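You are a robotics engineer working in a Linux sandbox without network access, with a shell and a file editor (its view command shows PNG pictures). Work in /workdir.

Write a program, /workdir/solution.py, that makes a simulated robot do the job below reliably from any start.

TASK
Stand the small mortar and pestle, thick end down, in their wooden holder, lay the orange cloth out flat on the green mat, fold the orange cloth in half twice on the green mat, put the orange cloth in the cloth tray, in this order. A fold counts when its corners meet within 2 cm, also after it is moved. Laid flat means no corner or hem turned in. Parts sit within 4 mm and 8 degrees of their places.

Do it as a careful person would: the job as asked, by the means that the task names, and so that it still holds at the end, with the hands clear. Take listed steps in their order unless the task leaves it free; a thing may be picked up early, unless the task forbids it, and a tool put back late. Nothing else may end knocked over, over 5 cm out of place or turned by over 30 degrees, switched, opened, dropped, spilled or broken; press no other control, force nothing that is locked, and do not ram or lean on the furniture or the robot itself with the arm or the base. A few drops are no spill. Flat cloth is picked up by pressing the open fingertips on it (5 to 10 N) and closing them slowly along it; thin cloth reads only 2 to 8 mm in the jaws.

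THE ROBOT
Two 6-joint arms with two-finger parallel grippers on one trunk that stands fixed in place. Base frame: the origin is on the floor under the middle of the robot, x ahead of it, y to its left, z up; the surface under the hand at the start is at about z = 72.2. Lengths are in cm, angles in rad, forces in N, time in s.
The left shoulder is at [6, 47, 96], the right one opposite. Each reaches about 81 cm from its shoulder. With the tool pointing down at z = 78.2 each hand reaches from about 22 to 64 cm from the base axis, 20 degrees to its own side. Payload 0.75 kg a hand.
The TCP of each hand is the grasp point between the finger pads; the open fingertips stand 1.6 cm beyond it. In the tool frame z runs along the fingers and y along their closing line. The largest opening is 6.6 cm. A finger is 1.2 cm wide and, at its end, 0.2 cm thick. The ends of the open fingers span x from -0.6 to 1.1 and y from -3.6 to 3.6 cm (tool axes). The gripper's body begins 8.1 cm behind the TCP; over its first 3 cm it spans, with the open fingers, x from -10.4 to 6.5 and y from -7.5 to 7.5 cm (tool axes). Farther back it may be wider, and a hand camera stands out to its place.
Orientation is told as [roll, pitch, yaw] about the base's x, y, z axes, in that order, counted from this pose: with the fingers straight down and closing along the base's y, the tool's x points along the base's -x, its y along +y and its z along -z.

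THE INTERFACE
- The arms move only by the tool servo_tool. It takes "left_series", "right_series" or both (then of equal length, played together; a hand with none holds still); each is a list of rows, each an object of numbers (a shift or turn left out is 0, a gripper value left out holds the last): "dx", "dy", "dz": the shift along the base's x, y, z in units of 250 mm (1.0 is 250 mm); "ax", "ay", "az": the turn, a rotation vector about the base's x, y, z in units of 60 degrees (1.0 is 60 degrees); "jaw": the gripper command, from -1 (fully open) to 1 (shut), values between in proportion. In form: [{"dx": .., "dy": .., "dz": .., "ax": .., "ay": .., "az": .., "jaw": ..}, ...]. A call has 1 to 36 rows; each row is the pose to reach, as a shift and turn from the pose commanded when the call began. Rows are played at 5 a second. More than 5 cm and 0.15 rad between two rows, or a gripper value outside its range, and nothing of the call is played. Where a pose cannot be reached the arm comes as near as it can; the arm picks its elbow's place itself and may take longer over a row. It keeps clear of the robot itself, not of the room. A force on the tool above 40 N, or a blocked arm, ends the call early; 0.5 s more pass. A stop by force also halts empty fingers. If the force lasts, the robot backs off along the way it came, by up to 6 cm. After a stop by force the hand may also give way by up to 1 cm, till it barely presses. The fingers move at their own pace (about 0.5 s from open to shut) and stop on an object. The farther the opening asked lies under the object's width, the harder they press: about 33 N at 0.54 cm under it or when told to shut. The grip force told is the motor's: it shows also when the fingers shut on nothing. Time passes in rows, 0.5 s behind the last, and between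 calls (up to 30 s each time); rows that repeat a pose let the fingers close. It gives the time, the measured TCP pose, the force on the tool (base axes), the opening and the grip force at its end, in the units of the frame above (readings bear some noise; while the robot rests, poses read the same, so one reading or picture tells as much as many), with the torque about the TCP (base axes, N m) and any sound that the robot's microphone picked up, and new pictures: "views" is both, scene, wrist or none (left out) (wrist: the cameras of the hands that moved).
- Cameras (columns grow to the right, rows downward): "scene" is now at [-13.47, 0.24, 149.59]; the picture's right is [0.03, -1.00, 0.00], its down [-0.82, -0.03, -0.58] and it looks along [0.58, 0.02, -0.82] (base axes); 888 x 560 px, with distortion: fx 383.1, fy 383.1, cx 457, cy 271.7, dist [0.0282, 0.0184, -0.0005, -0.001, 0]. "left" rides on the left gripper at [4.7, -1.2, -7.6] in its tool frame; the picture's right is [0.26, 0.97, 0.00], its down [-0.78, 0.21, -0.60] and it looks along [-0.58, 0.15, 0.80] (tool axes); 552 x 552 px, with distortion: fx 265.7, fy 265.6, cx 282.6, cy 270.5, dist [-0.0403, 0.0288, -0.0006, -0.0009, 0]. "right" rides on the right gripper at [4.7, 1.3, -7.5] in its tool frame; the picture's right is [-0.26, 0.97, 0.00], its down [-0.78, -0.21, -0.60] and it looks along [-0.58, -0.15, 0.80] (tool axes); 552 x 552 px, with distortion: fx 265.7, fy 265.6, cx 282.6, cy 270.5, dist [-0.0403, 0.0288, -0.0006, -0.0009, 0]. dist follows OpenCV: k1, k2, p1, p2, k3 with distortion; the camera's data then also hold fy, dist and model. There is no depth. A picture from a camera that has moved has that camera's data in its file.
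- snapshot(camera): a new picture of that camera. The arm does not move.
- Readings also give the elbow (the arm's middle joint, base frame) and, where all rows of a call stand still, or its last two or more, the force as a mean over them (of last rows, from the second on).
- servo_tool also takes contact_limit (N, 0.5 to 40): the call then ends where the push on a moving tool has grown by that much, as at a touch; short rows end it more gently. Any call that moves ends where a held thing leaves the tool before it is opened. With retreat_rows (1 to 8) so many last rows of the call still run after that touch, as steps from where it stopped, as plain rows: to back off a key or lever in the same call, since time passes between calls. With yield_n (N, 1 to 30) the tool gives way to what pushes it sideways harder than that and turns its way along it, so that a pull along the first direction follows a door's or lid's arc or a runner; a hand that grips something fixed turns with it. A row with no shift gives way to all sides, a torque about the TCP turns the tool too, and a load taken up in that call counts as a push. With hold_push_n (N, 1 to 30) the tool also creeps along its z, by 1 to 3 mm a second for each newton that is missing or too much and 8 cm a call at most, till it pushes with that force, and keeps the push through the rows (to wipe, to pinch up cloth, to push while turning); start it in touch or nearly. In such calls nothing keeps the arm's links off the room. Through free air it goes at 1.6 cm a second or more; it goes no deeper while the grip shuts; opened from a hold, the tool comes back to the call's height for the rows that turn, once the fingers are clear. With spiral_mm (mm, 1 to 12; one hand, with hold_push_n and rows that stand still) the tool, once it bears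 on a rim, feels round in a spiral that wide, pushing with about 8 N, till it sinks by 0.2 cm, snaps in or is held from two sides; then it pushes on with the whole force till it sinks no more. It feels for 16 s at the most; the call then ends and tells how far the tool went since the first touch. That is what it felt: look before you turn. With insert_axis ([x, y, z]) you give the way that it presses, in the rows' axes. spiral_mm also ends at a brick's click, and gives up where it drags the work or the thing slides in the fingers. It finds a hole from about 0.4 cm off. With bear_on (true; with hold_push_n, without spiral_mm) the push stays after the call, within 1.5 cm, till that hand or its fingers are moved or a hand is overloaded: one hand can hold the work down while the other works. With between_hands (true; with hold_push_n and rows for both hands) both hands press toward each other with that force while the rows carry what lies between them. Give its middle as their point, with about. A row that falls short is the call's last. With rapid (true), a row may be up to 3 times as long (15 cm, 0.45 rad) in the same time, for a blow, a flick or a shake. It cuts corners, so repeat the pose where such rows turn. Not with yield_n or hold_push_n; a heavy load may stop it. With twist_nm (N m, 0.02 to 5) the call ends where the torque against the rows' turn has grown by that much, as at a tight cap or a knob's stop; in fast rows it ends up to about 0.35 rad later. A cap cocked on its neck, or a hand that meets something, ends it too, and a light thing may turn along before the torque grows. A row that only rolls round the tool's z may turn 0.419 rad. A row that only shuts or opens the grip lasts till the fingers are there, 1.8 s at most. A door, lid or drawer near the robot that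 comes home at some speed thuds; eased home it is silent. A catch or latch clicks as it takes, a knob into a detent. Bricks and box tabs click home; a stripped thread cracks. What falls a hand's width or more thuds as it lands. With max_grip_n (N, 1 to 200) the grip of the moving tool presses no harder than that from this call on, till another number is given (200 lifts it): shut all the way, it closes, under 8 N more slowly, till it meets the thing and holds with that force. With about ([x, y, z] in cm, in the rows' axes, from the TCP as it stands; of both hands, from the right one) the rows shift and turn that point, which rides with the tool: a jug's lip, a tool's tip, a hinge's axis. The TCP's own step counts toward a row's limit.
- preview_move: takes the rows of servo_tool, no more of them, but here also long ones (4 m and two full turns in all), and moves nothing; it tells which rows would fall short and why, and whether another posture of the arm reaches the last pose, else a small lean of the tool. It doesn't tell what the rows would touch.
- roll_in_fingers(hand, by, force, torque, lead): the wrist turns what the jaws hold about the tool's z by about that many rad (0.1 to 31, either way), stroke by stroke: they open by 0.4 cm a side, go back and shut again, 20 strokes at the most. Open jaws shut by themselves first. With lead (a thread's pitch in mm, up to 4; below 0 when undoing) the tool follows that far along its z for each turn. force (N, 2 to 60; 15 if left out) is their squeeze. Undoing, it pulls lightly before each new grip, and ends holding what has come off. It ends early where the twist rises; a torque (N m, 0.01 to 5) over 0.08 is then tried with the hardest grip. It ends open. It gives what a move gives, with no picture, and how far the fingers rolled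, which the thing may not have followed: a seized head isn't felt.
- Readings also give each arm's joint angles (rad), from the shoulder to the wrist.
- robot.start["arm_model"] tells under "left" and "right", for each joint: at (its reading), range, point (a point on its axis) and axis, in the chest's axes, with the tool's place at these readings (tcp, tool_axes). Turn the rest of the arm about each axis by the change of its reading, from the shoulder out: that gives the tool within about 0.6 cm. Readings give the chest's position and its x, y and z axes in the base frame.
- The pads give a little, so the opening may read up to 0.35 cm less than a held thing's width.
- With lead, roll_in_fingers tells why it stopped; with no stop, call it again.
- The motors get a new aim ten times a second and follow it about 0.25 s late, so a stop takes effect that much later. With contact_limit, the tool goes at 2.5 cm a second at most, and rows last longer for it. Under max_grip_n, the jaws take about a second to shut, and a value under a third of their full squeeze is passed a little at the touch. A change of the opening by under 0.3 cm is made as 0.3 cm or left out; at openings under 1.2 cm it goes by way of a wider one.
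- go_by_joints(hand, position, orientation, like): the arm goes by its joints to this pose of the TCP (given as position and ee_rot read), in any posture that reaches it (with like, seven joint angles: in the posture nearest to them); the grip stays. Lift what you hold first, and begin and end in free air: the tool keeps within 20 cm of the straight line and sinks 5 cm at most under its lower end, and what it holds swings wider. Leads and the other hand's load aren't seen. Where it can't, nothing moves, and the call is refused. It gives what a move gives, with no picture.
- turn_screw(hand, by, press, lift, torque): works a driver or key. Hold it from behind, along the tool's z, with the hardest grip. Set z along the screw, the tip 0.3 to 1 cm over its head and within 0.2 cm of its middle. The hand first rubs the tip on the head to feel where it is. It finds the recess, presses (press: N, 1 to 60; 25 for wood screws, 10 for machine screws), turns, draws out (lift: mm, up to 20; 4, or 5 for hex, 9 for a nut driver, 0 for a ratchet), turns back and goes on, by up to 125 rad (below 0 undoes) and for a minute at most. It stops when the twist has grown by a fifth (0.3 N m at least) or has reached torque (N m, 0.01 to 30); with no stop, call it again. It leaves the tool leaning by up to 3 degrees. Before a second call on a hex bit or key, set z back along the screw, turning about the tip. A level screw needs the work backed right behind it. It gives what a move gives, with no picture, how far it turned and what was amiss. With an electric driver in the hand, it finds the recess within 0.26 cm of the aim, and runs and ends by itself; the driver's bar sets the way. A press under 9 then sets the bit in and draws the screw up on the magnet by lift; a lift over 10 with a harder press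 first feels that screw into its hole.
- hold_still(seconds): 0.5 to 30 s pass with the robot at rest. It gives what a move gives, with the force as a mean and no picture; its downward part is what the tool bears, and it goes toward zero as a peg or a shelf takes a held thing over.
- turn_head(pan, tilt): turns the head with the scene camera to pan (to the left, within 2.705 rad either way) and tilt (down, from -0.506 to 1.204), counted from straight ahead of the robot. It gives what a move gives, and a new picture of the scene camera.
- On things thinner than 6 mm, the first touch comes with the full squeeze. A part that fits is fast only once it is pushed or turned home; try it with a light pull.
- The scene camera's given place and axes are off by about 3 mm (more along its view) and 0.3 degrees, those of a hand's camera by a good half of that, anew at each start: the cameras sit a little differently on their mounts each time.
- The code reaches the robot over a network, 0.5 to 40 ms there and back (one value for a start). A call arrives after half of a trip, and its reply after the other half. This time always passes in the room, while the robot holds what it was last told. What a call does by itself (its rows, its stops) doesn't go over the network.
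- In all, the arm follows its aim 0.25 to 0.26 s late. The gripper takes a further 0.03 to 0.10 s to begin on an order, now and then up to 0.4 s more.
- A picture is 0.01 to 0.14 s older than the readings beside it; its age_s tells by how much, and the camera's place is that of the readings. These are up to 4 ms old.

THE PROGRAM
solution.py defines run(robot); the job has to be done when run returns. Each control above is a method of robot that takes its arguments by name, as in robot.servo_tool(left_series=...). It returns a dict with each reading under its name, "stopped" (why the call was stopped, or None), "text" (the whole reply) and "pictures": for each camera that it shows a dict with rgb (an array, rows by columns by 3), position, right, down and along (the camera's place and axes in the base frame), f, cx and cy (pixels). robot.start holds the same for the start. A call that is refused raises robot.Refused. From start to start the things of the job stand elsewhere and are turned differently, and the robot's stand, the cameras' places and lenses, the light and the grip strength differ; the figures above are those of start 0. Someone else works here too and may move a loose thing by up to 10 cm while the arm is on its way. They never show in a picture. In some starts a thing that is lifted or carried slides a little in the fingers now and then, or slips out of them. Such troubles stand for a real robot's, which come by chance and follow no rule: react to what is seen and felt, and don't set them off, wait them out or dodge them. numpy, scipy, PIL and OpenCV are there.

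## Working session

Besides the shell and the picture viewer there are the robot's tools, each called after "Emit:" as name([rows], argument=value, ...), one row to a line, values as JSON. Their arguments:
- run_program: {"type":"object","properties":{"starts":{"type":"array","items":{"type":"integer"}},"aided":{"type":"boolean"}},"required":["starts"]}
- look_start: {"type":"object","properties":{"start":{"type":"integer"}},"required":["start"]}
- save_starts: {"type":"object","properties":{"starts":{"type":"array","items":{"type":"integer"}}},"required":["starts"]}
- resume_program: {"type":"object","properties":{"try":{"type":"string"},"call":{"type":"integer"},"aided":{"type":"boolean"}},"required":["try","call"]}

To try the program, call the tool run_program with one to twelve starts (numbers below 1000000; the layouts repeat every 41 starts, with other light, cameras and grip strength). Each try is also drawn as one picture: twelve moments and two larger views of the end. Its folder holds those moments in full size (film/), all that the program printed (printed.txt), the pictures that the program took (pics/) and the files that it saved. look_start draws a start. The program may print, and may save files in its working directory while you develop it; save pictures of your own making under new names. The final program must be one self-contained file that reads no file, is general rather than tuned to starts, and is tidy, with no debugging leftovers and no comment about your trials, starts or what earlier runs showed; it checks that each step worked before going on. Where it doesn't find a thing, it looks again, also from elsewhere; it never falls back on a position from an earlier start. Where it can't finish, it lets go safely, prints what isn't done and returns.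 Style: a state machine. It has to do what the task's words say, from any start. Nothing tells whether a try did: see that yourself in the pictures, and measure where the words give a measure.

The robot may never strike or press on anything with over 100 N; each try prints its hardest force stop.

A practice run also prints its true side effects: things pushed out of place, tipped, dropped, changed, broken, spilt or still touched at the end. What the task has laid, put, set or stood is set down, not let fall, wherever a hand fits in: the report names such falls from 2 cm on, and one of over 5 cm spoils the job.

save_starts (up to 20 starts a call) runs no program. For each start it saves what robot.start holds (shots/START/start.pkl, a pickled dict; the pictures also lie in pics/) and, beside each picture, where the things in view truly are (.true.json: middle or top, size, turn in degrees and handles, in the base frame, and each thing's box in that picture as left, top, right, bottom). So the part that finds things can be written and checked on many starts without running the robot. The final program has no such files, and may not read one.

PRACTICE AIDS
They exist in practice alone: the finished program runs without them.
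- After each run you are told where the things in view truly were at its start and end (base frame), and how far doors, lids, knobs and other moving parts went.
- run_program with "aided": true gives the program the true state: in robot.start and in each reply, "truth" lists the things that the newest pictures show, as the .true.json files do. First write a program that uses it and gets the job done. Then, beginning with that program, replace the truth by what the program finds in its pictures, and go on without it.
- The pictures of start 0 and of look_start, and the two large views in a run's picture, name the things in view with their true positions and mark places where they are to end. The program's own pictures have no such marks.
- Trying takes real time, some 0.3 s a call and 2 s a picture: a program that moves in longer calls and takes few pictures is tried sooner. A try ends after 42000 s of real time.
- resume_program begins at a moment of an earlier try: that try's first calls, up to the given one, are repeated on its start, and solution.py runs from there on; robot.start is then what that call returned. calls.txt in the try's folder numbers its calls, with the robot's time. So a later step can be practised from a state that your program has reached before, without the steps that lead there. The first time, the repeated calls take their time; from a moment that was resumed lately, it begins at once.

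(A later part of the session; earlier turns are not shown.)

```bash
cd /workdir; cat src/50_cloth.py src/60_handle.py src/30_bench.py
```

```text
# ---------------------------------------------------------------- seeing the cloth

CLOTH_SIDE = 30.0


def warmth(view):
    """How orange each pixel is: below zero on the mat, about zero on grey, and -1 where it is as dark as a finger."""
    red, green, blue = channels(view)
    warm = np.log(red * red / (green * blue)).astype(np.float32)
    vivid = red[(warm > 0.9) & (red > 110)]
    level = np.median(vivid) if len(vivid) > 200 else 180.0
    return np.where((warm < 0) | (red > level * np.interp(warm, (0.5, 1.5), (0.7, 0.4))), np.maximum(warm, -0.9), -1)


def cloth_outline(view, bench, around=None, z=MAT_Z + 0.2):
    """Outline of the largest orange patch on the table, or round one place, as if it lay at the given height."""
    middle, half, step = (bench.mat[:2] + (1, 7), (26, 53), 0.2) if around is None else (around, (8, 8), 0.1)
    grid = grid_round(middle, half, step, z)
    mask = sample(warmth(view), view.pixels(grid)) > np.where(bench.covers("mat", grid, -1.5), 0.15, 0.52)
    mask &= ~bench.covers("holder", grid, 1.5)
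    found = outlines(cv2.morphologyEx(mask.astype(np.uint8), cv2.MORPH_CLOSE, disk(2)), 10 / step ** 2)
    if not found:
        return None
    return resampled(gaussian_filter1d(found[0] * step + grid[0, 0, :2], 1, axis=0, mode="wrap"))


def area_of(outline):
    return cv2.contourArea(outline.astype(np.float32))


def inner_angles(outline, reach=4.0):
    steps = int(reach / OUTLINE_STEP)
    return (bearing(np.roll(outline, steps, 0) - outline) - bearing(np.roll(outline, -steps, 0) - outline)) % (2 * np.pi)


def tips_of(outline):
    """Indices of the outline's pointed places."""
    angles = gaussian_filter1d(inner_angles(outline, 3.0), 1, mode="wrap")
    sharpest = np.min([np.roll(angles, k) for k in range(-8, 9)], 0)
    return np.nonzero((angles <= sharpest) & (angles < 2.6))[0]


def straight_sides(outline):
    """Straight stretches between tips: their ends, the angles there, and how far they bulge."""
    angles, tips = inner_angles(outline), tips_of(outline)
    for first in tips:
        for second in tips:
            ends = outline[[first, second]]
            between = np.roll(outline, -first, 0)[:(second - first) % len(outline) + 1]
            bulge = np.abs((between - ends[0]) @ left_of(unit(ends[1] - ends[0]))).max()
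            if norm(ends[1] - ends[0]) > 15 and bulge < 2.5:
                yield ends, angles[[first, second]], bulge


def rectangle_of(outline):
    """Near right, far right, far left and near left corner of the four lines that an outline follows."""
    angle = wrap(np.radians(cv2.minAreaRect(outline.astype(np.float32))[2]), np.pi / 2)
    lines = []
    for normal in turned(MAT_NORMALS, angle):
        out, along = outline @ normal, outline @ left_of(normal)
        central = np.abs(2 * along - along.max() - along.min()) < 0.8 * np.ptp(along)
        lines.append(fit_line(outline[central & (out > out.max() - 0.3 * np.ptp(out))]))
    return np.array([crossing(lines[i - 1], lines[i]) for i in range(4)])


def side_lengths(corners):
    return norm(np.roll(corners, -1, 0) - corners)


def forward_of(corners):
    return unit(corners[1] + corners[2] - corners[0] - corners[3])


def depth_inside(outline, points):
    contour = outline.astype(np.float32)
    return np.array([cv2.pointPolygonTest(contour, point, True) for point in np.asarray(points, float).tolist()])


def tip_near(view, bench, xy):
    """The cloth's tip near a place, seen from close by."""
    outline = cloth_outline(view, bench, xy)
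    tips = [] if outline is None else [i for i in tips_of(outline) if norm(outline[i] - xy) < 4]
    if not tips:
        raise Trouble("the cloth is not where it was")
    angles = inner_angles(outline)
    best = min(tips, key=lambda i: norm(outline[i] - xy) + 2 * angles[i])
    sides = [fit_line(np.roll(outline, -best, 0)[way * np.arange(4, 15)]) for way in (1, -1)]
    sharp = crossing(*sides)
    return sharp if norm(sharp - outline[best]) < 1.0 else outline[best]


# ---------------------------------------------------------------- handling the cloth

LAYER = 0.2
PINCH_FORCE = 5.0
SLIDE_FORCE = 3.0
EMPTY_WIDTH = 0.1
NEAR_HEM_X = 27.2


class Pinch:
    """A hold on a hem by a tip: one fingertip stands on the table while the other draws a bite of cloth up it."""

    GAP = 0.8
    DRAWN_TO = 1.5

    def __init__(self, hand, tip, along, out, layers, bite, inset):
        self.hand, self.tip, self.along, self.out = hand, tip, along, out
        self.layers, self.bite = layers, bite
        self.hem = tip + along * inset
        self.opening = bite + self.GAP
        self.lean, self.facing = 0.0, 1

    @property
    def spot(self):
        """Where the fingers meet."""
        return self.hem + self.out * (self.GAP - self.DRAWN_TO)

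    def posed(self, xy, z, tilt, angle=0.0):
        """The hand's pose with the hem turned by an angle and the fingers tilted toward the way out."""
        along, out = turned(self.along, angle), turned(self.out, angle)
        usual = -0.8 * SIDE[self.hand]
        return pose(xy, z, usual + wrap(bearing(self.facing * along) - usual), self.lean * along + tilt * out)

    def closing(self, opening):
        """The pose in which one fingertip is on the table and the other on the pressed cloth."""
        tilt = (0.05 + 0.1 * self.layers) / max(opening, self.DRAWN_TO)
        middle = self.spot + self.out * min(opening / 2, self.DRAWN_TO - opening / 2)
        return self.posed(middle, MAT_Z + LAYER + 0.4 * self.lean, -tilt)

    def fits(self, rig, bench):
        """Leans the hand along the hem till it reaches and has room; tells whether that worked."""
        for self.lean in np.arange(self.lean, 0.8, 0.04):
            poses = [raised(self.closing(opening), -0.3) for opening in (self.opening, 0.0)]
            if all(bench.has_room(each, self.opening) and rig.arms[self.hand].can_take(each) for each in poses):
                return True
        return False


def inset_at(angle, bite, inset=1.4):
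    """How far from a tip of this angle the inner fingertip is still on the cloth."""
    return inset + bite / np.tan(np.clip(angle, 0.7, np.pi / 2))


def side_pinches(rig, bench, ends, layers, bite, insets):
    """Pinches at both ends of a side that runs counter-clockwise round the cloth, or None if they don't fit."""
    way = unit(ends[1] - ends[0])
    hands = HANDS if way[1] < 0 else HANDS[::-1]
    pair = [Pinch(hand, tip, along, -left_of(way), layers, bite, inset)
            for hand, tip, along, inset in zip(hands, ends, (way, -way), insets)]
    for facing, lean in ((1, 0.05), (1, 0.2), (-1, 0.05), (-1, 0.2), (-1, 0.26), (-1, 0.32), (-1, 0.38)):
        for pinch in pair:
            pinch.facing, pinch.lean = facing, lean
        if abs(way[1]) > 0.6 and all(pinch.fits(rig, bench) for pinch in pair) \
                and hands_apart([pinch.closing(0.0) for pinch in pair]):
            return pair
    return None


def aim_at_tips(rig, bench, pinches):
    """Looks at the tips from close by and moves the pinches to where the tips really are."""
    hovers = {pinch.hand: backed_off(pinch.closing(pinch.opening), 7) for pinch in pinches}
    travel(rig, {hand: [raised(hover, 5), hover] for hand, hover in hovers.items()},
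           openings=dict.fromkeys(hovers, FULL_OPENING))
    for pinch in pinches:
        view = rig.look(pinch.hand)
        tip = tip_near(view, bench, pinch.tip)
        hem = pinch.hem + tip - pinch.tip
        edge = cloth_outline(view, bench, hem) - hem
        edge = edge[(np.abs(edge @ pinch.along) < 0.7) & (np.abs(edge @ pinch.out) < 1.5)] @ pinch.out
        pinch.tip, pinch.hem = tip, hem + pinch.out * (edge.max() if len(edge) else 0)


def astride(rig, hand, middle, way, z):
    """The pose in which the fingers close along a way."""
    usual = -0.8 * SIDE[hand]
    return rig.arms[hand].within_reach(pose(middle, z, usual + wrap(bearing(left_of(way)) - usual, np.pi)))


def touch_down(rig, starts, opening):
    """Brings the fingertips down on the cloth."""
    far = any(norm((rig.arms[hand].goal - start)[:3]) > 9 for hand, start in starts.items())
    travel(rig, {hand: [backed_off(start, 10)] * far + [raised(start, 3.5)] for hand, start in starts.items()},
           openings=dict.fromkeys(starts, opening))
    rig.move({hand: raised(start, 0.1) for hand, start in starts.items()}, speed=6, touching=True)


def work_fingers(rig, posing, end, force):
    """Closes or spreads pressed fingertips slowly; posing gives each hand's pose for an opening."""
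    start = rig.arms[next(iter(posing))].opening
    openings = np.r_[[start] * 3, np.linspace(start, end, int(abs(end - start) / 0.4) + 1), end, end]
    tracks = {}
    for hand, pose_at in posing.items():
        aims = rig.arms[hand].commands([pose_at(each) for each in np.r_[openings[1:], end]], pressing=True)
        tracks[hand] = [(*aim, each) for aim, each in zip(aims, openings)]
    if rig.play(tracks, hold_push_n=force):
        rig.grip(dict.fromkeys(posing, end), steps=1 + int(end))
    for hand, pose_at in posing.items():
        rig.arms[hand].goal = pose_at(end)


def take_hems(rig, pinches):
    opening = pinches[0].opening
    touch_down(rig, {pinch.hand: pinch.closing(opening) for pinch in pinches}, opening)
    work_fingers(rig, {pinch.hand: pinch.closing for pinch in pinches}, 0.0, PINCH_FORCE)


def iron(rig, hand, planted, way):
    """Holds the cloth down with one fingertip while the other smooths its top layer along a way."""
    def posed(opening):
        return astride(rig, hand, planted + way * opening / 2, way, MAT_Z + 2 * LAYER)

    touch_down(rig, {hand: posed(1.3)}, 1.3)
    work_fingers(rig, {hand: posed}, FULL_OPENING, SLIDE_FORCE)


def carry(rig, paths, speed=14.0):
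    """Moves hands that hold the cloth, and makes sure that they still do."""
    paths = reachable(rig, paths)
    for _ in range(3):
        stopped = rig.move(paths, speed=speed)
        if any(rig.arms[hand].width < EMPTY_WIDTH for hand in paths):
            raise Trouble("the cloth is not in the fingers")
        if not stopped:
            return
        hand = next(iter(paths))
        nearest = np.argmin(norm(np.array(paths[hand])[:, :3] - rig.arms[hand].goal[:3]))
        paths = {hand: path[nearest:] for hand, path in paths.items()}
    raise Trouble(stopped)


def left_behind(view, pinch, hand_pose):
    """Whether cloth still lies where a lifted hem has been."""
    steps = np.mgrid[1.5:4:0.2, -2:2:0.2].reshape(2, -1).T
    places = hand_pose[:2] + steps @ [pinch.out, pinch.along]
    seen = sample(warmth(view), view.pixels(np.column_stack([places, [MAT_Z] * len(places)])))
    return np.sum(seen > 0.3) > 0.4 * np.sum(seen > -0.99) + 10


def drop_hems(rig, hands, way, bite):
    """Opens the fingers just above the table and strokes the upright hems over, so that they fall flat."""
    starts = {hand: rig.arms[hand].goal for hand in hands}
    rig.move(reachable(rig, {hand: shifted(start, 0.5 * way) for hand, start in starts.items()}),
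             openings=dict.fromkeys(hands, 1.6))
    rig.move(reachable(rig, {hand: shifted(start, (bite + 1.6) * way, 0.1 * way) for hand, start in starts.items()}),
             speed=6)


def slip_out(rig, hands, way, length):
    """Lifts the upper of the tilted fingers off the cloth and draws the lower one out from under it."""
    opening, opened = 4.0, {}
    for hand in hands:
        across = tool_axes(rig.arms[hand].goal)[:, 1]
        opened[hand] = rig.arms[hand].goal - np.r_[across, 0, 0, 0] * np.sign(across[:2] @ way) * opening / 2
    rig.move(reachable(rig, opened), openings=dict.fromkeys(hands, opening), least_time=0.8)
    rig.move(reachable(rig, {hand: shifted(each, length * way) for hand, each in opened.items()}), speed=5)


def laying_curve(run, drop):
    """Ways gone and heights left along which a hanging cloth comes down stretched."""
    shares = np.linspace(0, 1, 9)
    return zip(run * shares, drop * (1 - shares ** 1.25) ** 0.8)


def slide(rig, bench, outline, middle, goal, angle):
    """Slides the cloth under two fingertips so that its middle comes to the goal, turned by an angle."""
    low, high = outline.min(0), outline.max(0)
    spots = np.mgrid[low[0]:high[0]:0.7, low[1]:high[1]:0.7].reshape(2, -1).T
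    spots = spots[depth_inside(outline, spots) > 2.6] - middle
    furthest = bench.mat[0] + MAT_HALF[0] + 1 - norm(outline - middle).max()
    detour = min(0.0, furthest - (middle[0] + goal[0]) / 2) * min(1.0, abs(angle)) * AHEAD
    shares = np.linspace(0, 1, 7)
    middles = middle + np.outer(shares, goal - middle) + np.outer(np.sin(np.pi * shares), detour)

    def path_of(hand, lean):
        arm = rig.arms[hand]
        for spot in spots[np.argsort(-SIDE[hand] * spots @ heading(np.pi / 2 - angle / 2) + 0.1 * norm(spots))]:
            places = np.array([at + turned(spot, share * angle) for at, share in zip(middles, shares)])
            if norm(places - arm.shoulder[:2]).max() < 67 and places[:, 0].min() > DECK_X + 5:
                path = [arm.within_reach(pose(xy, MAT_Z + 2 * LAYER, yaw, lean * arm.outward(xy)))
                        for xy, yaw in zip(places, (shares - 0.5) * angle - 0.8 * SIDE[hand])]
                if all(bench.has_room(each, 0.0) for each in path):
                    return path
        return None

    for lean in (0.3, 0.55, 0.8):
        paths = {hand: path_of(hand, lean) for hand in HANDS}
        if all(paths.values()) and all(map(hands_apart, zip(*paths.values()))):
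            break
    else:
        raise Trouble("the hands cannot slide the cloth from where it lies")
    shut = dict.fromkeys(HANDS, 0.0)
    touch_down(rig, {hand: path[0] for hand, path in paths.items()}, 0.0)
    rig.grip(shut, steps=2, hold_push_n=SLIDE_FORCE)
    rig.move(paths, speed=8, touching=True, hold_push_n=SLIDE_FORCE)
    withdraw(rig)


def twirl(rig, middle, goal, angle):
    """Slides the folded cloth to the goal under the right hand's open fingertips, and turns it there."""
    arm = rig.arms["right"]
    yaw, z = bearing(arm.outward(middle)), MAT_Z + 3 * LAYER
    path = reachable(rig, {"right": [pose(middle, z, yaw), pose(goal, z, yaw + 0.2 * angle), pose(goal, z, yaw + angle)]})
    touch_down(rig, {"right": path["right"][0]}, FULL_OPENING)
    rig.grip({"right": FULL_OPENING}, steps=2, hold_push_n=SLIDE_FORCE)
    rig.move(path, speed=8, touching=True, hold_push_n=SLIDE_FORCE)


# ---------------------------------------------------------------- room for the hands

def hand_points(hand_pose, opening):
    """Points on the outside of a hand: fingers, rail, camera and the bracket opposite it."""
    half = opening / 2
    side = [(x, half + 0.3, 1.6) for x in (-0.5, 1.1)] + [(x, half + 0.9, -1.0) for x in (-1.0, 1.3)]
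    side += [(x, half + 2.2, -7.0) for x in (-1.5, 1.5)] + [(x, 7.5, z) for x in (-2, 2) for z in (-8.1, -10)]
    side += [(6.5, 3, -8.1), (5.5, 3, -6.8), (6.5, 3, -12), (-10.4, 2.5, -9), (-10.4, 2.5, -13), (-6, 2.5, -9)]
    points = np.vstack([side, np.array(side) * (1, -1, 1)])
    return hand_pose[:3] + (points - FINGERTIP) @ tool_axes(hand_pose).T


def hands_apart(poses):
    first, second = (hand_points(hand_pose, FULL_OPENING) for hand_pose in poses)
    return norm(first[:, None] - second).min() > 4.5 and (first.mean(0) - second.mean(0))[:2] @ (poses[0] - poses[1])[:2] > 0


class Bench:
    """What is known to stand on the table, as boxes of middle, yaw, half sizes and top."""

    def __init__(self, mat):
        self.mat = mat
        self.boxes = {"mat": (mat[:2], mat[2], MAT_HALF, 0.0)}
        self.seated = set()

    def gap(self, name, xy):
        """How far places lie outside a thing's box."""
        if name not in self.boxes:
            return np.full(np.shape(xy)[:-1], np.inf)
        middle, yaw, half, _ = self.boxes[name]
        return (np.abs(turned(np.asarray(xy)[..., :2] - middle, -yaw)) - half).max(-1)

    def covers(self, name, xy, margin):
        return self.gap(name, xy) < margin

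    def floor(self, xy):
        """The height at which things stand in these places."""
        height = np.where(self.covers("mat", xy, 0), MAT_Z, TABLE_Z)
        for name, level in (("holder", HOLDER_FLOOR), ("tray", TRAY_FLOOR)):
            height = np.where(self.covers(name, xy, 0), level, height)
        return height

    def seat(self, piece):
        """Where the foot of a piece stands in the holder."""
        middle, yaw = self.boxes["holder"][:2]
        return np.r_[middle + piece.seat_offset * heading(yaw), HOLDER_FLOOR]

    def circle_at(self, piece):
        """The circle that shows at a piece's seat."""
        return piece.top_circle if piece in self.seated else piece.seat_circle

    def seat_seen(self, piece, xy):
        middle, *rest = self.boxes["holder"]
        self.boxes["holder"] = (middle + xy - self.seat(piece)[:2], *rest)

    def skyline(self, places, margin):
        """Heights along a way that clear everything near it, with one rise and one fall."""
        tops = np.max([self.covers(name, places, margin) * box[3] for name, box in self.boxes.items()], 0, initial=MAT_Z)
        return np.minimum(np.maximum.accumulate(tops), np.maximum.accumulate(tops[::-1])[::-1])

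    def has_room(self, hand_pose, opening, ignoring=("cloth",)):
        points = hand_points(hand_pose, opening)
        x, _, z = points.T
        blocked = (x < DECK_X) & (z < DECK_Z) | (x > self.mat[0] + MAT_HALF[0] + 4)
        blocked |= (z < MAT_Z + 1.5) & (norm(points - hand_pose[:3]) > 7)
        for name, box in self.boxes.items():
            if name not in ignoring:
                blocked |= self.covers(name, points, 0.7) & (z < box[3] + 0.7)
        return not blocked.any()


def parked(hand):
    return pose((28, 44 * SIDE[hand]), 98, -0.3 * SIDE[hand])


def reachable(rig, paths):
    return {hand: [rig.arms[hand].within_reach(each) for each in np.atleast_2d(path)] for hand, path in paths.items()}


def travel(rig, paths, **options):
    """A move that nothing should stop."""
    stopped = rig.move(reachable(rig, paths), **options)
    if stopped:
        raise Trouble(stopped)


def withdraw(rig, hands=HANDS):
    """Takes open hands up and out of the scene camera's view."""
    paths = {}
    for hand in hands:
        now = rig.arms[hand].goal
        if norm(now - parked(hand)) > 0.5:
            paths[hand] = [backed_off(now, np.clip(82 - now[2], 0, 9)), parked(hand)]
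    if paths:
        travel(rig, paths)
```

```bash
cd /workdir; cat src/10_core.py
```

```text
import cv2
import numpy as np
from scipy.ndimage import gaussian_filter1d
from scipy.optimize import least_squares, minimize
from scipy.spatial.transform import Rotation

cv2.setNumThreads(1)

# Lengths are in cm and angles in rad, in the base frame.
MAT_Z = 72.2
TABLE_Z = 72.0
MAT_HALF = np.array([20.0, 21.0])
MAT_LINE_INSET = 0.85
DECK_X = 18.0
DECK_Z = 84.3
AHEAD = np.array([1.0, 0.0])
UP = np.array([0.0, 0.0, 1.0])

HANDS = ("left", "right")
SIDE = {"left": 1.0, "right": -1.0}
OTHER = {"left": "right", "right": "left"}
FULL_OPENING = 6.6
FINGERTIP = np.array([0.3, 0.0, 1.6])
FINGER_OUTLINE = np.array([[0.53, 4.5, 1.6], [0.84, 3.3, 1.6], [-0.15, 3.3, 1.6], [-1.46, 4.0, 1.6]])
FINGERS_DOWN = np.diag([-1.0, 1.0, -1.0])
JOINT_FRICTION = np.array([0.0028, 0.005, 0.0075, 0.003, 0.003, 0.003])
SHOULDER_FRICTION_PER_CM = 0.00017
SHOULDER_SAG_PER_CM = 0.0003
ROW_TIME = 0.2
ROW_FIELDS = ("dx", "dy", "dz", "ax", "ay", "az", "jaw")
ROW_UNITS = np.repeat([25.0, np.pi / 3, -FULL_OPENING / 2], [3, 3, 1])
MAX_ROWS = 36


class Trouble(Exception):
    """A step did not come out as intended."""


# ---------------------------------------------------------------- geometry

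def turn(vector):
    return cv2.Rodrigues(np.asarray(vector, float))[0]


def turn_between(new, old):
    return Rotation.from_matrix(new @ old.T).as_rotvec()


def norm(vectors):
    return np.linalg.norm(vectors, axis=-1)


def unit(vectors):
    return vectors / (norm(vectors)[..., None] + 1e-9)


def heading(angle):
    return np.stack([np.cos(angle), np.sin(angle)], -1)


def bearing(vectors):
    return np.arctan2(vectors[..., 1], vectors[..., 0])


def left_of(vectors):
    return np.stack([-vectors[..., 1], vectors[..., 0]], -1)


def turned(vectors, angle):
    return vectors * np.cos(angle) + left_of(vectors) * np.sin(angle)


def wrap(angle, period=2 * np.pi):
    return (angle + period / 2) % period - period / 2


def pose(xy, z, yaw=0.0, lean=(0.0, 0.0)):
    """Place of the point between the fingertips, yaw, and the way the fingers lean from straight down."""
    return np.array([xy[0], xy[1], z, yaw, lean[0], lean[1]], float)


def raised(base, by):
    return base + pose((0, 0), by)


def shifted(base, by, lean=(0.0, 0.0)):
    return base + pose(by, 0, 0, lean)


def backed_off(base, by):
    return base - by * np.r_[tool_axes(base)[:, 2], 0, 0, 0]


def tool_axes(hand_pose):
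    return turn([hand_pose[5], -hand_pose[4], 0]) @ turn([0, 0, hand_pose[3]]) @ FINGERS_DOWN


# ---------------------------------------------------------------- cameras and arms

class View:
    """A picture with the best known pose of its camera."""

    def __init__(self, picture):
        self.rgb = np.ascontiguousarray(picture["rgb"])
        self.place = np.array(picture["position"], float)
        axes = np.column_stack([picture["right"], picture["down"], picture["along"]])
        self.axes = Rotation.from_matrix(axes).as_matrix()
        self.focal = np.array([picture["f"], picture.get("fy", picture["f"])], float)
        self.middle = np.array([picture["cx"], picture["cy"]], float)
        self.distortion = np.array(picture.get("dist", np.zeros(5)), float)
        self.tool = None

    def rays(self, pixels):
        """Directions through pixels, in the camera's axes."""
        ideal = (np.asarray(pixels, float).reshape(-1, 1, 2) - self.middle) / self.focal
        flat = cv2.undistortPoints(ideal, np.eye(3), self.distortion).reshape(-1, 2)
        return np.column_stack([flat, np.ones(len(flat))])

    def on_plane(self, pixels, z):
        rays = self.rays(pixels) @ self.axes.T
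        return self.place[:2] + rays[:, :2] * ((z - self.place[2]) / np.minimum(rays[:, 2], -1e-3))[:, None]

    def pixels(self, points):
        local = (np.asarray(points, float) - self.place) @ self.axes
        depth = np.maximum(local[..., 2], 1e-3)
        x, y = np.clip(local[..., 0] / depth, -3, 3), np.clip(local[..., 1] / depth, -3, 3)
        k1, k2, p1, p2, k3 = self.distortion
        r2 = x * x + y * y
        radial = 1 + r2 * (k1 + r2 * (k2 + r2 * k3))
        u = x * radial + 2 * p1 * x * y + p2 * (r2 + 2 * x * x)
        v = y * radial + p1 * (r2 + 2 * y * y) + 2 * p2 * x * y
        return np.stack([u, v], -1) * self.focal + self.middle


class Arm:
    """Kinematics of one arm, with the faults that make it differ from its readings."""

    # Joint offsets, base shift, base tilt, link stretch, camera shift, camera turn.
    FAULT_SPREAD = np.repeat([0.04, 0.25, 0.005, 0.12, 0.2, 0.003], [6, 3, 2, 2, 3, 3])
    NO_FAULTS = np.zeros(len(FAULT_SPREAD))

    def __init__(self, hand, start):
        model = start["arm_model"][hand]
        chest = np.array(start["chest position"], float)
        self.hand = hand
        self.used = [i for i, axis in enumerate(model["axis"]) if any(axis)]
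        self.axis = unit(np.array(model["axis"], float)[self.used])
        self.point = np.array(model["point"], float)[self.used] + chest
        self.at = np.array(model["at"], float)[self.used]
        self.limits = np.array(model["range"], float)[self.used]
        self.tcp = np.array(model["tcp"], float) + chest
        self.axes = Rotation.from_matrix(np.array(model["tool_axes"], float).T).as_matrix()
        self.shoulder = self.point[1]
        self.faults = self.NO_FAULTS.copy()
        self.drift = np.zeros(6)
        self.read(start)
        camera = View(start["pictures"][hand])
        place, axes, _ = self.chain(self.joints, self.NO_FAULTS)
        self.mount = axes.T @ (camera.place - place), axes.T @ camera.axes
        self.goal = self.measured(0.0)
        self.opening = FULL_OPENING
        self.anchor(self.joints)

    def chain(self, joints, faults):
        """TCP, tool axes and Jacobian."""
        axes, shift = np.eye(3), np.zeros(3)
        hinges, pivots = np.empty((6, 3)), np.empty((6, 3))
        for i, angle in enumerate(joints + faults[:6] - self.at):
            hinges[i], pivots[i] = axes @ self.axis[i], axes @ self.point[i] + shift
            axes = axes @ turn(self.axis[i] * angle)
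            shift = pivots[i] - axes @ self.point[i]
        place = axes @ self.tcp + shift
        jacobian = np.vstack([np.cross(hinges, place - pivots).T, hinges.T])
        place = place + faults[11:13] @ unit(pivots[[2, 4]] - pivots[[1, 2]])
        tilt = turn([faults[9], faults[10], 0])
        return pivots[0] + faults[6:9] + tilt @ (place - pivots[0]), tilt @ axes @ self.axes, jacobian

    def solve(self, place, axes, joints, faults):
        """Joint angles near the given ones for a tool pose."""
        weight = np.repeat([1.0, 20.0], 3)
        for _ in range(40):
            at, now, jacobian = self.chain(joints, faults)
            miss = np.r_[place - at, turn_between(axes, now)] * weight
            if norm(miss) < 0.01:
                break
            jacobian = jacobian * weight[:, None]
            step = np.linalg.solve(jacobian.T @ jacobian + 0.5 * np.eye(6), jacobian.T @ miss)
            joints = joints + step / max(1.0, np.abs(step).max() / 0.3)
        return joints, norm(miss)

    def joints_for(self, hand_pose, near):
        axes = tool_axes(hand_pose)
        joints, miss = self.solve(hand_pose[:3] - axes @ FINGERTIP, axes, near, self.faults)
        if miss > 0.3 or np.any(joints < self.limits[:, 0]) or np.any(joints > self.limits[:, 1]):
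            raise Trouble(f"the {self.hand} hand cannot reach {hand_pose.round(1)}")
        return joints

    def reaches(self, hand_pose):
        """Whether the arm is neither stretched, nor at the shoulder's end, nor straight at the wrist in this pose."""
        upper, fore = norm(self.point[[2, 4]] - self.point[[1, 2]])
        fingers = tool_axes(hand_pose)[:, 2]
        wrist = hand_pose[:3] - (norm(self.tcp - self.point[4]) + FINGERTIP[2]) * fingers - self.shoulder
        span = norm(wrist)
        if span > upper + fore - 2.2:
            return False
        rise = np.arcsin(wrist[2] / span)
        rise += np.arccos(np.clip((upper ** 2 + span ** 2 - fore ** 2) / (2 * upper * span), -1, 1))
        forearm = unit(wrist - upper * np.r_[np.cos(rise) * unit(wrist[:2]), np.sin(rise)])
        across = np.r_[left_of(unit(wrist[:2])), 0]
        return rise > 0.21 and np.cross(across, forearm) @ fingers + 0.6 * abs(across @ fingers) > 0.2

    def can_take(self, hand_pose):
        """Whether the arm comes to this pose in its usual posture, clear of the joints' ends."""
        if not self.reaches(hand_pose):
            return False
        swing = -SIDE[self.hand] * bearing(self.outward(hand_pose))
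        usual = np.array([swing, 0.6, 1.5, 0.0, 0.9, swing + SIDE[self.hand] * hand_pose[3]])
        try:
            joints = self.joints_for(hand_pose, usual)
        except Trouble:
            return False
        return abs(joints[3]) < 2.0 and 0.15 < joints[4] < self.limits[4, 1] - 0.1 and abs(joints[5]) < 2.9

    def outward(self, xy):
        return unit(np.asarray(xy[:2], float) - self.shoulder[:2])

    def within_reach(self, hand_pose):
        """The pose with the fingers leaning away from the shoulder, or toward it, as far as the reach calls for."""
        for lean in sorted(0.03 * np.arange(-25, 40), key=abs):
            leaning = shifted(hand_pose, (0, 0), lean * self.outward(hand_pose))
            if self.reaches(leaning):
                return leaning
        raise Trouble(f"the {self.hand} hand cannot reach {hand_pose[:3].round(1)}")

    def read(self, reply):
        axes = Rotation.from_euler("xyz", reply[self.hand + "_ee_rot"]).as_matrix() @ FINGERS_DOWN
        joints = np.array(reply[self.hand + "_joint angles"], float)[self.used]
        self.joints, _ = self.solve(np.array(reply[self.hand + "_position"]), axes, joints, self.NO_FAULTS)
        self.width = reply[self.hand + "_grip_width"]
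        self.force = np.array(reply[self.hand + "_contact_force"], float)

    def measured(self, near_yaw=None):
        """The pose that the hand has truly come to."""
        near_yaw = self.goal[3] if near_yaw is None else near_yaw
        place, axes, _ = self.chain(self.joints, self.faults)
        tip = place + axes @ FINGERTIP
        lean = unit(axes[:2, 2]) * np.arccos(np.clip(-axes[2, 2], -1, 1))
        upright = turn([-lean[1], lean[0], 0]) @ axes @ FINGERS_DOWN
        return pose(tip, tip[2], near_yaw + wrap(bearing(upright[:, 0]) - near_yaw), lean)

    def camera(self, joints, faults):
        place, axes, _ = self.chain(joints, faults)
        return place + axes @ (self.mount[0] + faults[13:16]), axes @ turn(faults[16:19]) @ self.mount[1]

    def lag(self, joints):
        """How far friction and weight keep each joint from its command."""
        place, axes, _ = self.chain(joints, self.NO_FAULTS)
        lever = norm((place - 15 * axes[:, 2] - self.shoulder)[:2]) * np.eye(6)[1]
        return JOINT_FRICTION + SHOULDER_FRICTION_PER_CM * lever, SHOULDER_SAG_PER_CM * lever

    def command(self, joints):
        """The pose to command for the arm to come to these joints."""
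        friction, sag = self.lag(joints)
        return self.chain(joints + friction * self.drift - sag, self.NO_FAULTS)[:2]

    def anchor(self, wanted):
        """Takes it that the arm, sent to the wanted joints, has come to rest in free air."""
        self.drift = np.clip(self.drift + (wanted - self.joints) / self.lag(self.joints)[0], -1, 1)
        self.aim = self.command(self.joints)

    def halt(self):
        """After a stop the robot commands the pose that it measures."""
        self.goal = self.measured()
        self.aim = self.chain(self.joints, self.NO_FAULTS)[:2]

    def commands(self, poses, pressing=False):
        joints = self.joints
        for hand_pose in poses:
            before, joints = joints, self.joints_for(hand_pose, joints)
            if not pressing:
                self.drift = np.clip(self.drift + (joints - before) / 0.001, -1, 1)
            yield self.command(joints)


class Rig:
    """Moves the hands through true poses and takes pictures."""

    def __init__(self, robot):
        self.robot = robot
        self.arms = {hand: Arm(hand, robot.start) for hand in HANDS}
        self.scene_shift = np.zeros(3)

    def look(self, camera):
        reply = self.robot.snapshot(camera=camera)
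        view = View(reply["pictures"][camera])
        if camera == "scene":
            view.place += self.scene_shift
        else:
            arm = self.arms[camera]
            if camera + "_position" in reply:
                arm.read(reply)
            view.place, view.axes = arm.camera(arm.joints, arm.faults)
            view.tool = arm.chain(arm.joints, arm.faults)[:2]
        return view

    def move(self, paths, speed=20.0, openings=None, touching=False, least_time=0.0, **options):
        """Takes hands through their waypoints together; returns why it was stopped, or None."""
        paths = {hand: np.vstack([self.arms[hand].goal, path]) for hand, path in paths.items()}
        longest = max(map(len, paths.values()))
        paths = {hand: np.pad(path, ((0, longest - len(path)), (0, 0)), "edge") for hand, path in paths.items()}
        steps = np.array([np.diff(path, axis=0) for path in paths.values()])
        spans = np.maximum(norm(steps[..., :3]) / speed, norm(steps[..., 3:]) / 0.62).max(0) + 1e-6
        knots = np.r_[0, np.cumsum(spans)]
        count = int(np.ceil(max(knots[-1] + min(knots[-1], 0.4), least_time) / ROW_TIME))
        pace = np.minimum(np.minimum(np.arange(1, count + 1), np.arange(count, 0, -1)), 3)
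        times = np.cumsum(pace) / pace.sum() * knots[-1]
        tracks = {}
        for hand, path in paths.items():
            poses = np.column_stack([np.interp(times, knots, column) for column in path.T])
            arm = self.arms[hand]
            widths = np.linspace(arm.opening, (openings or {}).get(hand, arm.opening), count + 1)[1:]
            tracks[hand] = [(*aim, width) for aim, width in zip(arm.commands(poses, "hold_push_n" in options), widths)]
        stopped = self.play(tracks, **options)
        for hand, path in paths.items():
            arm = self.arms[hand]
            if not stopped:
                arm.goal = path[-1]
                if not touching:
                    arm.anchor(arm.joints_for(arm.goal, arm.joints))
        return stopped

    def play(self, tracks, **options):
        """Sends tracks of (place, axes, opening) in as many calls and rows as the robot's limits ask for."""
        arms = [self.arms[hand] for hand in tracks]
        ahead = list(zip(*tracks.values()))
        while ahead:
            rows = [np.array([np.r_[np.zeros(6), arm.opening] for arm in arms])]
            while ahead and len(rows) <= MAX_ROWS - 3 and norm(rows[-1][:, 3:6]).max() < 2.6:
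                reached = ahead.pop(0)
                row = np.array([np.r_[place - arm.aim[0], turn_between(axes, arm.aim[1]), opening]
                                for arm, (place, axes, opening) in zip(arms, reached)])
                step = row - rows[-1]
                parts = 1 + int(max(norm(step[:, :3]).max() / 4.9, norm(step[:, 3:6]).max() / 0.147))
                rows += list(np.linspace(rows[-1], row, parts + 1)[1:])
            values = np.array(rows[1:]) / ROW_UNITS + np.eye(7)[6]
            reply = self.robot.servo_tool(**options, **{
                arm.hand + "_series": [dict(zip(ROW_FIELDS, row)) for row in values[:, i].tolist()]
                for i, arm in enumerate(arms)})
            for arm, (place, axes, opening) in zip(arms, reached):
                arm.aim, arm.opening = (place, axes), opening
            for arm in self.arms.values():
                arm.read(reply)
            if reply["stopped"] or "out of reach" in reply["text"]:
                for arm in arms:
                    arm.halt()
                return reply["stopped"] or "a hand fell short"
        return None

    def allows(self, hand, poses):
        """Whether the robot lets a hand go through these poses, for all it knows of its own body."""
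        arm, rows = self.arms[hand], []
        joints = arm.joints
        for hand_pose in poses:
            joints = arm.joints_for(hand_pose, joints)
            place, axes = arm.command(joints)
            row = np.r_[place - arm.aim[0], turn_between(axes, arm.aim[1])] / ROW_UNITS[:6]
            rows.append(dict(zip(ROW_FIELDS, row.tolist() + [-1])))
        return "short by" not in self.robot.preview_move(**{hand + "_series": rows})["text"]

    def grip(self, openings, steps=1, **options):
        """Moves only the fingers."""
        tracks = {}
        for hand, opening in openings.items():
            arm = self.arms[hand]
            tracks[hand] = [(*arm.aim, width) for width in np.linspace(arm.opening, opening, steps + 1)[1:]]
        return self.play(tracks, **options)

    def settle(self, hands, within=0.15):
        """Works off what is left between the hands and their goals."""
        for _ in range(4):
            off = [hand for hand in hands if norm((self.arms[hand].measured() - self.arms[hand].goal)[:3]) > within]
            if not off:
                return
            self.move({hand: self.arms[hand].goal for hand in off})

    def wait(self, seconds):
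        reply = self.robot.hold_still(seconds=seconds)
        for arm in self.arms.values():
            arm.read(reply)
```

```bash
cd /workdir; cat dev/top.py dev/vw.py dev/e22.py dev/xjob.py dev/xcloth.py dev/harness.py dev/lg dev/tips.py
```

```text
# top.py scale run.. : top-down scene views at every LOOK
from vw import *
import re
def topview(v,c=(40,10),half=(22,36),s=4,z=72.4,mark=True):
    xs=c[0]+half[0]-np.arange(int(2*half[0]*s))/s; ys=c[1]+half[1]-np.arange(int(2*half[1]*s))/s
    G=np.stack(np.meshgrid(xs,ys,[z],indexing='ij'),-1)[:,:,0]
    im=np.ascontiguousarray(sample(v.rgb,v.pixels(G),cv2.INTER_CUBIC))
    f=lambda p:pt(((ys[0]-p[1])*s,(xs[0]-p[0])*s))
    t=thing(v,'orange cloth')
    if t and mark:
        for i,p in enumerate(t['own_corners']): cv2.circle(im,f(p),3,[(255,0,0),(0,0,255),(0,0,0),(255,0,255)][i],-1 if s<7 else 1)
    return im,f
def centre(v):
    b=Bench(np.array([39.,0,0])); m=find_mat(v)
    if m is not None: b.mat=m
    b.boxes['holder']=(b.mat[:2]+(-13.5,-31.5),0,(4,8.5),80)
    o=cloth_outline(v,b); return (40,0) if o is None else (41,(o[:,1].min()+o[:,1].max())/2)
if __name__=='__main__':
    s=float(sys.argv[1]); cols=int(sys.argv[2]); ims=[]
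    for d in [d for a in sys.argv[3:] for d in sorted(glob.glob('/workdir/runs/'+a),key=lambda d:int(d.split('start')[-1]))]:
        ns=[int(m) for m in re.findall(r'\[(\d+) t=[^\]]*\] '+os.environ.get('TAG','LOOK'),open(d+'/log.txt').read())]
        for k,n in list(enumerate(ns))[int(os.environ.get('FROM',1)):]:
            fs=[f for f in sorted(glob.glob(d+'/v/*_scene.pkl')) if int(f.split('/')[-1].split('_')[0])<=n]
            v=load(fs[-1]); im,f=topview(v,centre(v),(21,23),s); cv2.putText(im,f"{d.split('start')[-1]}.{k}",(2,12),0,0.45,(255,255,0),1); ims.append(im)
    mont(ims,cols=cols)
import sys,pickle,glob,os
sys.path.insert(0,'/workdir/dev')
from sol import *
import sol
from mont import mont
np.set_printoptions(precision=2, suppress=True, linewidth=200)
def load(f):
    d=pickle.load(open(f,'rb')); v=View.__new__(View); v.__dict__.update(d)
    v.rgb=np.ascontiguousarray(cv2.imdecode(d['rgb'],1)[...,::-1]); v.name=f.split('runs/')[-1].replace('/v/',' ').replace('.pkl','').replace('start','s'); return v
def views(run,pat='*'): return [load(f) for f in sorted(glob.glob(f'/workdir/runs/{run}/v/{pat}.pkl'))]
def thing(v,name): return next((t for t in (v.truth or []) if name in t['name']),None)
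def pt(u): return tuple(int(round(float(a))) for a in np.clip(u,-5000,5000))
def shown(v,im=None,mark=True):
    im=v.rgb.copy() if im is None else im
    t=thing(v,'orange cloth')
    if t and mark:
        for i,u in enumerate(v.pixels(t['own_corners'])): cv2.circle(im,pt(u),2 if v.tool is None else 4,[(255,0,0),(0,0,255),(255,255,255),(255,0,255)][i],1)
    if v.tool is None:
        c=v.pixels([40,0,84]); r=v.focal[0]*0.42
        im=cv2.getRectSubPix(im,(int(2*r),int(2*r)),tuple(map(float,c))); im=cv2.resize(im,(552,552),interpolation=cv2.INTER_CUBIC)
    cv2.putText(im,v.name,(4,540),0,0.7,(255,255,0),2); return im
class _U(pickle.Unpickler):
    def persistent_load(s,k): return None if k=='SPY' else getattr(sol,k)
def ck(run,n): return _U(open(glob.glob(f'/workdir/runs/{run}/ck/{n:03d}.pkl')[0],'rb')).load()
if __name__=='__main__':
    cols,size=int(sys.argv[1]),int(sys.argv[2])
    vs=[v for a in sys.argv[3:] for v in views(*a.split(':'))]
    mont([shown(v) for v in vs],cols=cols,size=(size,size))
def main(robot):
    job=Job(robot); state=job.set_up; n=0; nc=0
    for k in range(80):
        if state is None: break
        name=state.__name__
        checkpoint((job,name),name)
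        nc+=name in('draw_out','spread')
        if nc>9: break
        try: state=state()
        except (Trouble,robot.Refused) as e:
            say('TROUBLE',e); n+=1; job.rig.look('scene')
            if n>5 or name in('fold_again','put_in_tray'): break
            job.rig.grip(dict.fromkeys(HANDS,FULL_OPENING),steps=3)
            state=job.survey if job.unseated else job.judge_cloth
import functools as _ft
def _short(x):
    if isinstance(x,np.ndarray): return x.round(2).ravel().tolist() if x.size<13 else f'<{len(x)}>'
    if isinstance(x,(list,tuple)): return [_short(y) for y in x] if len(x)<9 else '..'
    if isinstance(x,Piece): return x.name
    if isinstance(x,dict): return {_short(k):_short(y) for k,y in x.items()}
    if isinstance(x,(float,np.floating)): return round(float(x),2)
    if isinstance(x,Pinch): return ('P',x.hand[0],_short(x.spot),_short(x.out),_short(x.lean))
    if isinstance(x,(Rig,Bench,View,Job)): return ''
    return getattr(x,'__name__',x)
def _watch(name,after=None):
    f=globals()[name]
    def g(*a,**k):
        r=f(*a,**k); say(' ',name,*[_short(x) for x in a if not isinstance(x,dict)],'->',_short(r),after(a) if after else ''); return r
    globals()[name]=g
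_ws=lambda a:[x.width for x in a[0].arms.values()]
_watch('tip_near'); _watch('slip_out',lambda a:(_short([x.measured() for x in a[0].arms.values()]),ctruth(SPY)[0])); _watch('left_behind'); _watch('twirl'); _watch('iron'); _watch('slide'); _watch('take_hems',lambda a:(_ws(a),ctruth(SPY)[0],[_short((x.measured()-x.goal)[:3]) for x in a[0].arms.values()])); _watch('carry',lambda a:(_ws(a),ctruth(SPY)[0]))
_see=Job.see_cloth
def _see2(self,*a,**k):
    o=_see(self,*a,**k); m=''
    try: c=rectangle_of(o); m=_short([side_lengths(c),depth_inside(o,c)])
    except Exception: pass
    say('LOOK',round(area_of(o)),m,ctruth(SPY)); return o
Job.see_cloth=_see2
def drive(job,state,limit=99,until=()):
    for k in range(limit):
        if state is None: return
        checkpoint((job,state.__name__),state.__name__)
        if state.__name__ in until: return
        try: state=state()
        except Trouble as e:
            say('TROUBLE',e); job.rig.look('scene')
            job.rig.grip(dict.fromkeys(HANDS,4)); state=job.judge_cloth
def ctruth(robot):
    t=robot.thing('orange cloth'); return (t['own_corners'],t.get('lies_open'),t.get('top_z')) if t else None
def make_bench(mat):
    b=Bench(mat)
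    b.boxes['tray']=(mat[:2]+(3.5,-32.5),0,(10.3,10.5),74.5)
    b.boxes['holder']=(mat[:2]+(-13.5,-31.5),0,(4,8.5),80)
    return b
START=int(_os.getcwd().split('start')[-1].split('_')[0])
RUN=int(_os.path.basename(_os.getcwd())[:3])

# ---- development harness
import pickle as _pk, time as _tm, os as _os, glob as _gl, builtins as _bi, traceback as _tb
np.set_printoptions(precision=2, suppress=True, linewidth=200)
class Spy:
    def __init__(s, robot):
        s._r=robot; s.start=robot.start; s.Refused=robot.Refused; s.n=0; s.last=robot.start; s.truth=robot.start.get('truth')
        s.f=open('log.txt','w'); s.t0=_tm.time(); _os.makedirs('v',exist_ok=True); s.rig=None
    def say(s,*a):
        _bi.print(f"[{s.n} t={s.last.get('time_s',0):.0f} r={_tm.time()-s.t0:.0f}]",*a,file=s.f,flush=True)
    def __getattr__(s,name):
        def call(**kw):
            s.n+=1
            rep=getattr(s._r,name)(**kw); s.last={**s.last,'truth':None,**rep}
            if rep.get('truth'): s.truth=rep['truth']
            if rep.get('stopped'): s.say('STOPPED',rep['stopped'])
            for l in rep['text'].split('\n'):
                if not l.startswith(('taken','stopped in','stops so','time_s','left_','right_','chest','head','left joints','right joints')) and l.strip(): s.say('TEXT',l[:200])
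            with open('trace.txt','a') as f:
                _bi.print(s.n,name,rep.get('time_s'),*[f"| {h[0]} {rep.get(h+'_position')} F{rep.get(h+'_contact_force')} w{rep.get(h+'_grip_width')}" for h in HANDS if h+'_series' in kw],kw.get('camera',''),file=f)
            return rep
        return call
    def thing(s,name):
        return next((t for t in (s.truth or []) if name in t['name']),None)
SPY=None
def say(*a):
    if SPY: SPY.say(*a)
_look=Rig.look
def _spy_look(self,camera):
    v=_look(self,camera)
    d=dict(v.__dict__); d['rgb']=cv2.imencode('.png',v.rgb[...,::-1],[cv2.IMWRITE_PNG_COMPRESSION,1])[1]
    d['truth']=SPY.last.get('truth'); d['hands']={h:(a.measured(),a.width) for h,a in self.arms.items()}
    _pk.dump(d,open(f'v/{SPY.n:03d}_{camera}.pkl','wb'))
    return v
Rig.look=_spy_look
class _P(_pk.Pickler):
    def persistent_id(s,o):
        if isinstance(o,Spy): return 'SPY'
        if isinstance(o,Piece): return o.name.upper()
        if isinstance(o,type) and globals().get(o.__name__) is o and o.__module__==Rig.__module__: return o.__name__
class _U(_pk.Unpickler):
    def persistent_load(s,k): return globals()[k]
def _key(rep): return '%s_%s_%s'%(*[ '%.0f'%sum(x*w for x,w in zip(rep[h+'_position'],(1,1,1))) for h in HANDS], '%.3f'%rep['head pan, tilt'][0])
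def checkpoint(obj,tag):
    _os.makedirs('ck',exist_ok=True)
    _P(open(f'ck/{SPY.n:03d}.pkl','wb')).dump(obj); say('checkpoint',tag)
def restore(path):
    return _U(open(path,'rb')).load()
def run(robot):
    global SPY
    SPY=Spy(robot)
    try: main(SPY)
    except Exception:
        say(_tb.format_exc()); _bi.print(_tb.format_exc()[-600:])
    say('end')
#!/bin/bash
# lg RUN [pattern]
for d in /workdir/runs/$1; do echo "== $(basename $d)"; grep -E "${2:-.}" $d/log.txt | sed -E 's/np.float64//g; s/array//g; s/ +/ /g; s/[()]//g' | cut -c1-${3:-220}; done
# tips.py cols size half run:pat.. : crops round the fingertips, upright
from vw import *
cols,size,half=map(int,sys.argv[1:4]); ims=[]
for v in [v for a in sys.argv[4:] for v in views(*a.split(':'))]:
    if v.tool is None: ims.append(shown(v)); continue
    im=v.rgb.copy(); t=thing(v,'orange cloth')
    if t:
        for i,u in enumerate(v.pixels(t['own_corners'])): cv2.circle(im,pt(u),3,[(255,0,0),(0,0,255),(255,255,255),(255,0,255)][i],1)
    c=v.pixels(v.tool[0]+v.tool[1]@FINGERTIP)
    im=np.ascontiguousarray(cv2.getRectSubPix(im,(2*half,int(1.6*half)),tuple(map(float,c)))[::-1,::-1]); cv2.putText(im,v.name,(2,12),0,0.4,(255,255,0),1); ims.append(im)
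mont(ims,cols=cols,size=(size,int(size*0.8)))
```

```bash
cd /workdir; cat src/*.py > dev/sol.py; cd dev; FROM=1 python3 top.py 3.6 11 '055*start6' '055*start7' '055*start8' '055*start11' '055*start12' '055*start13'
```

```text
(no output)
```

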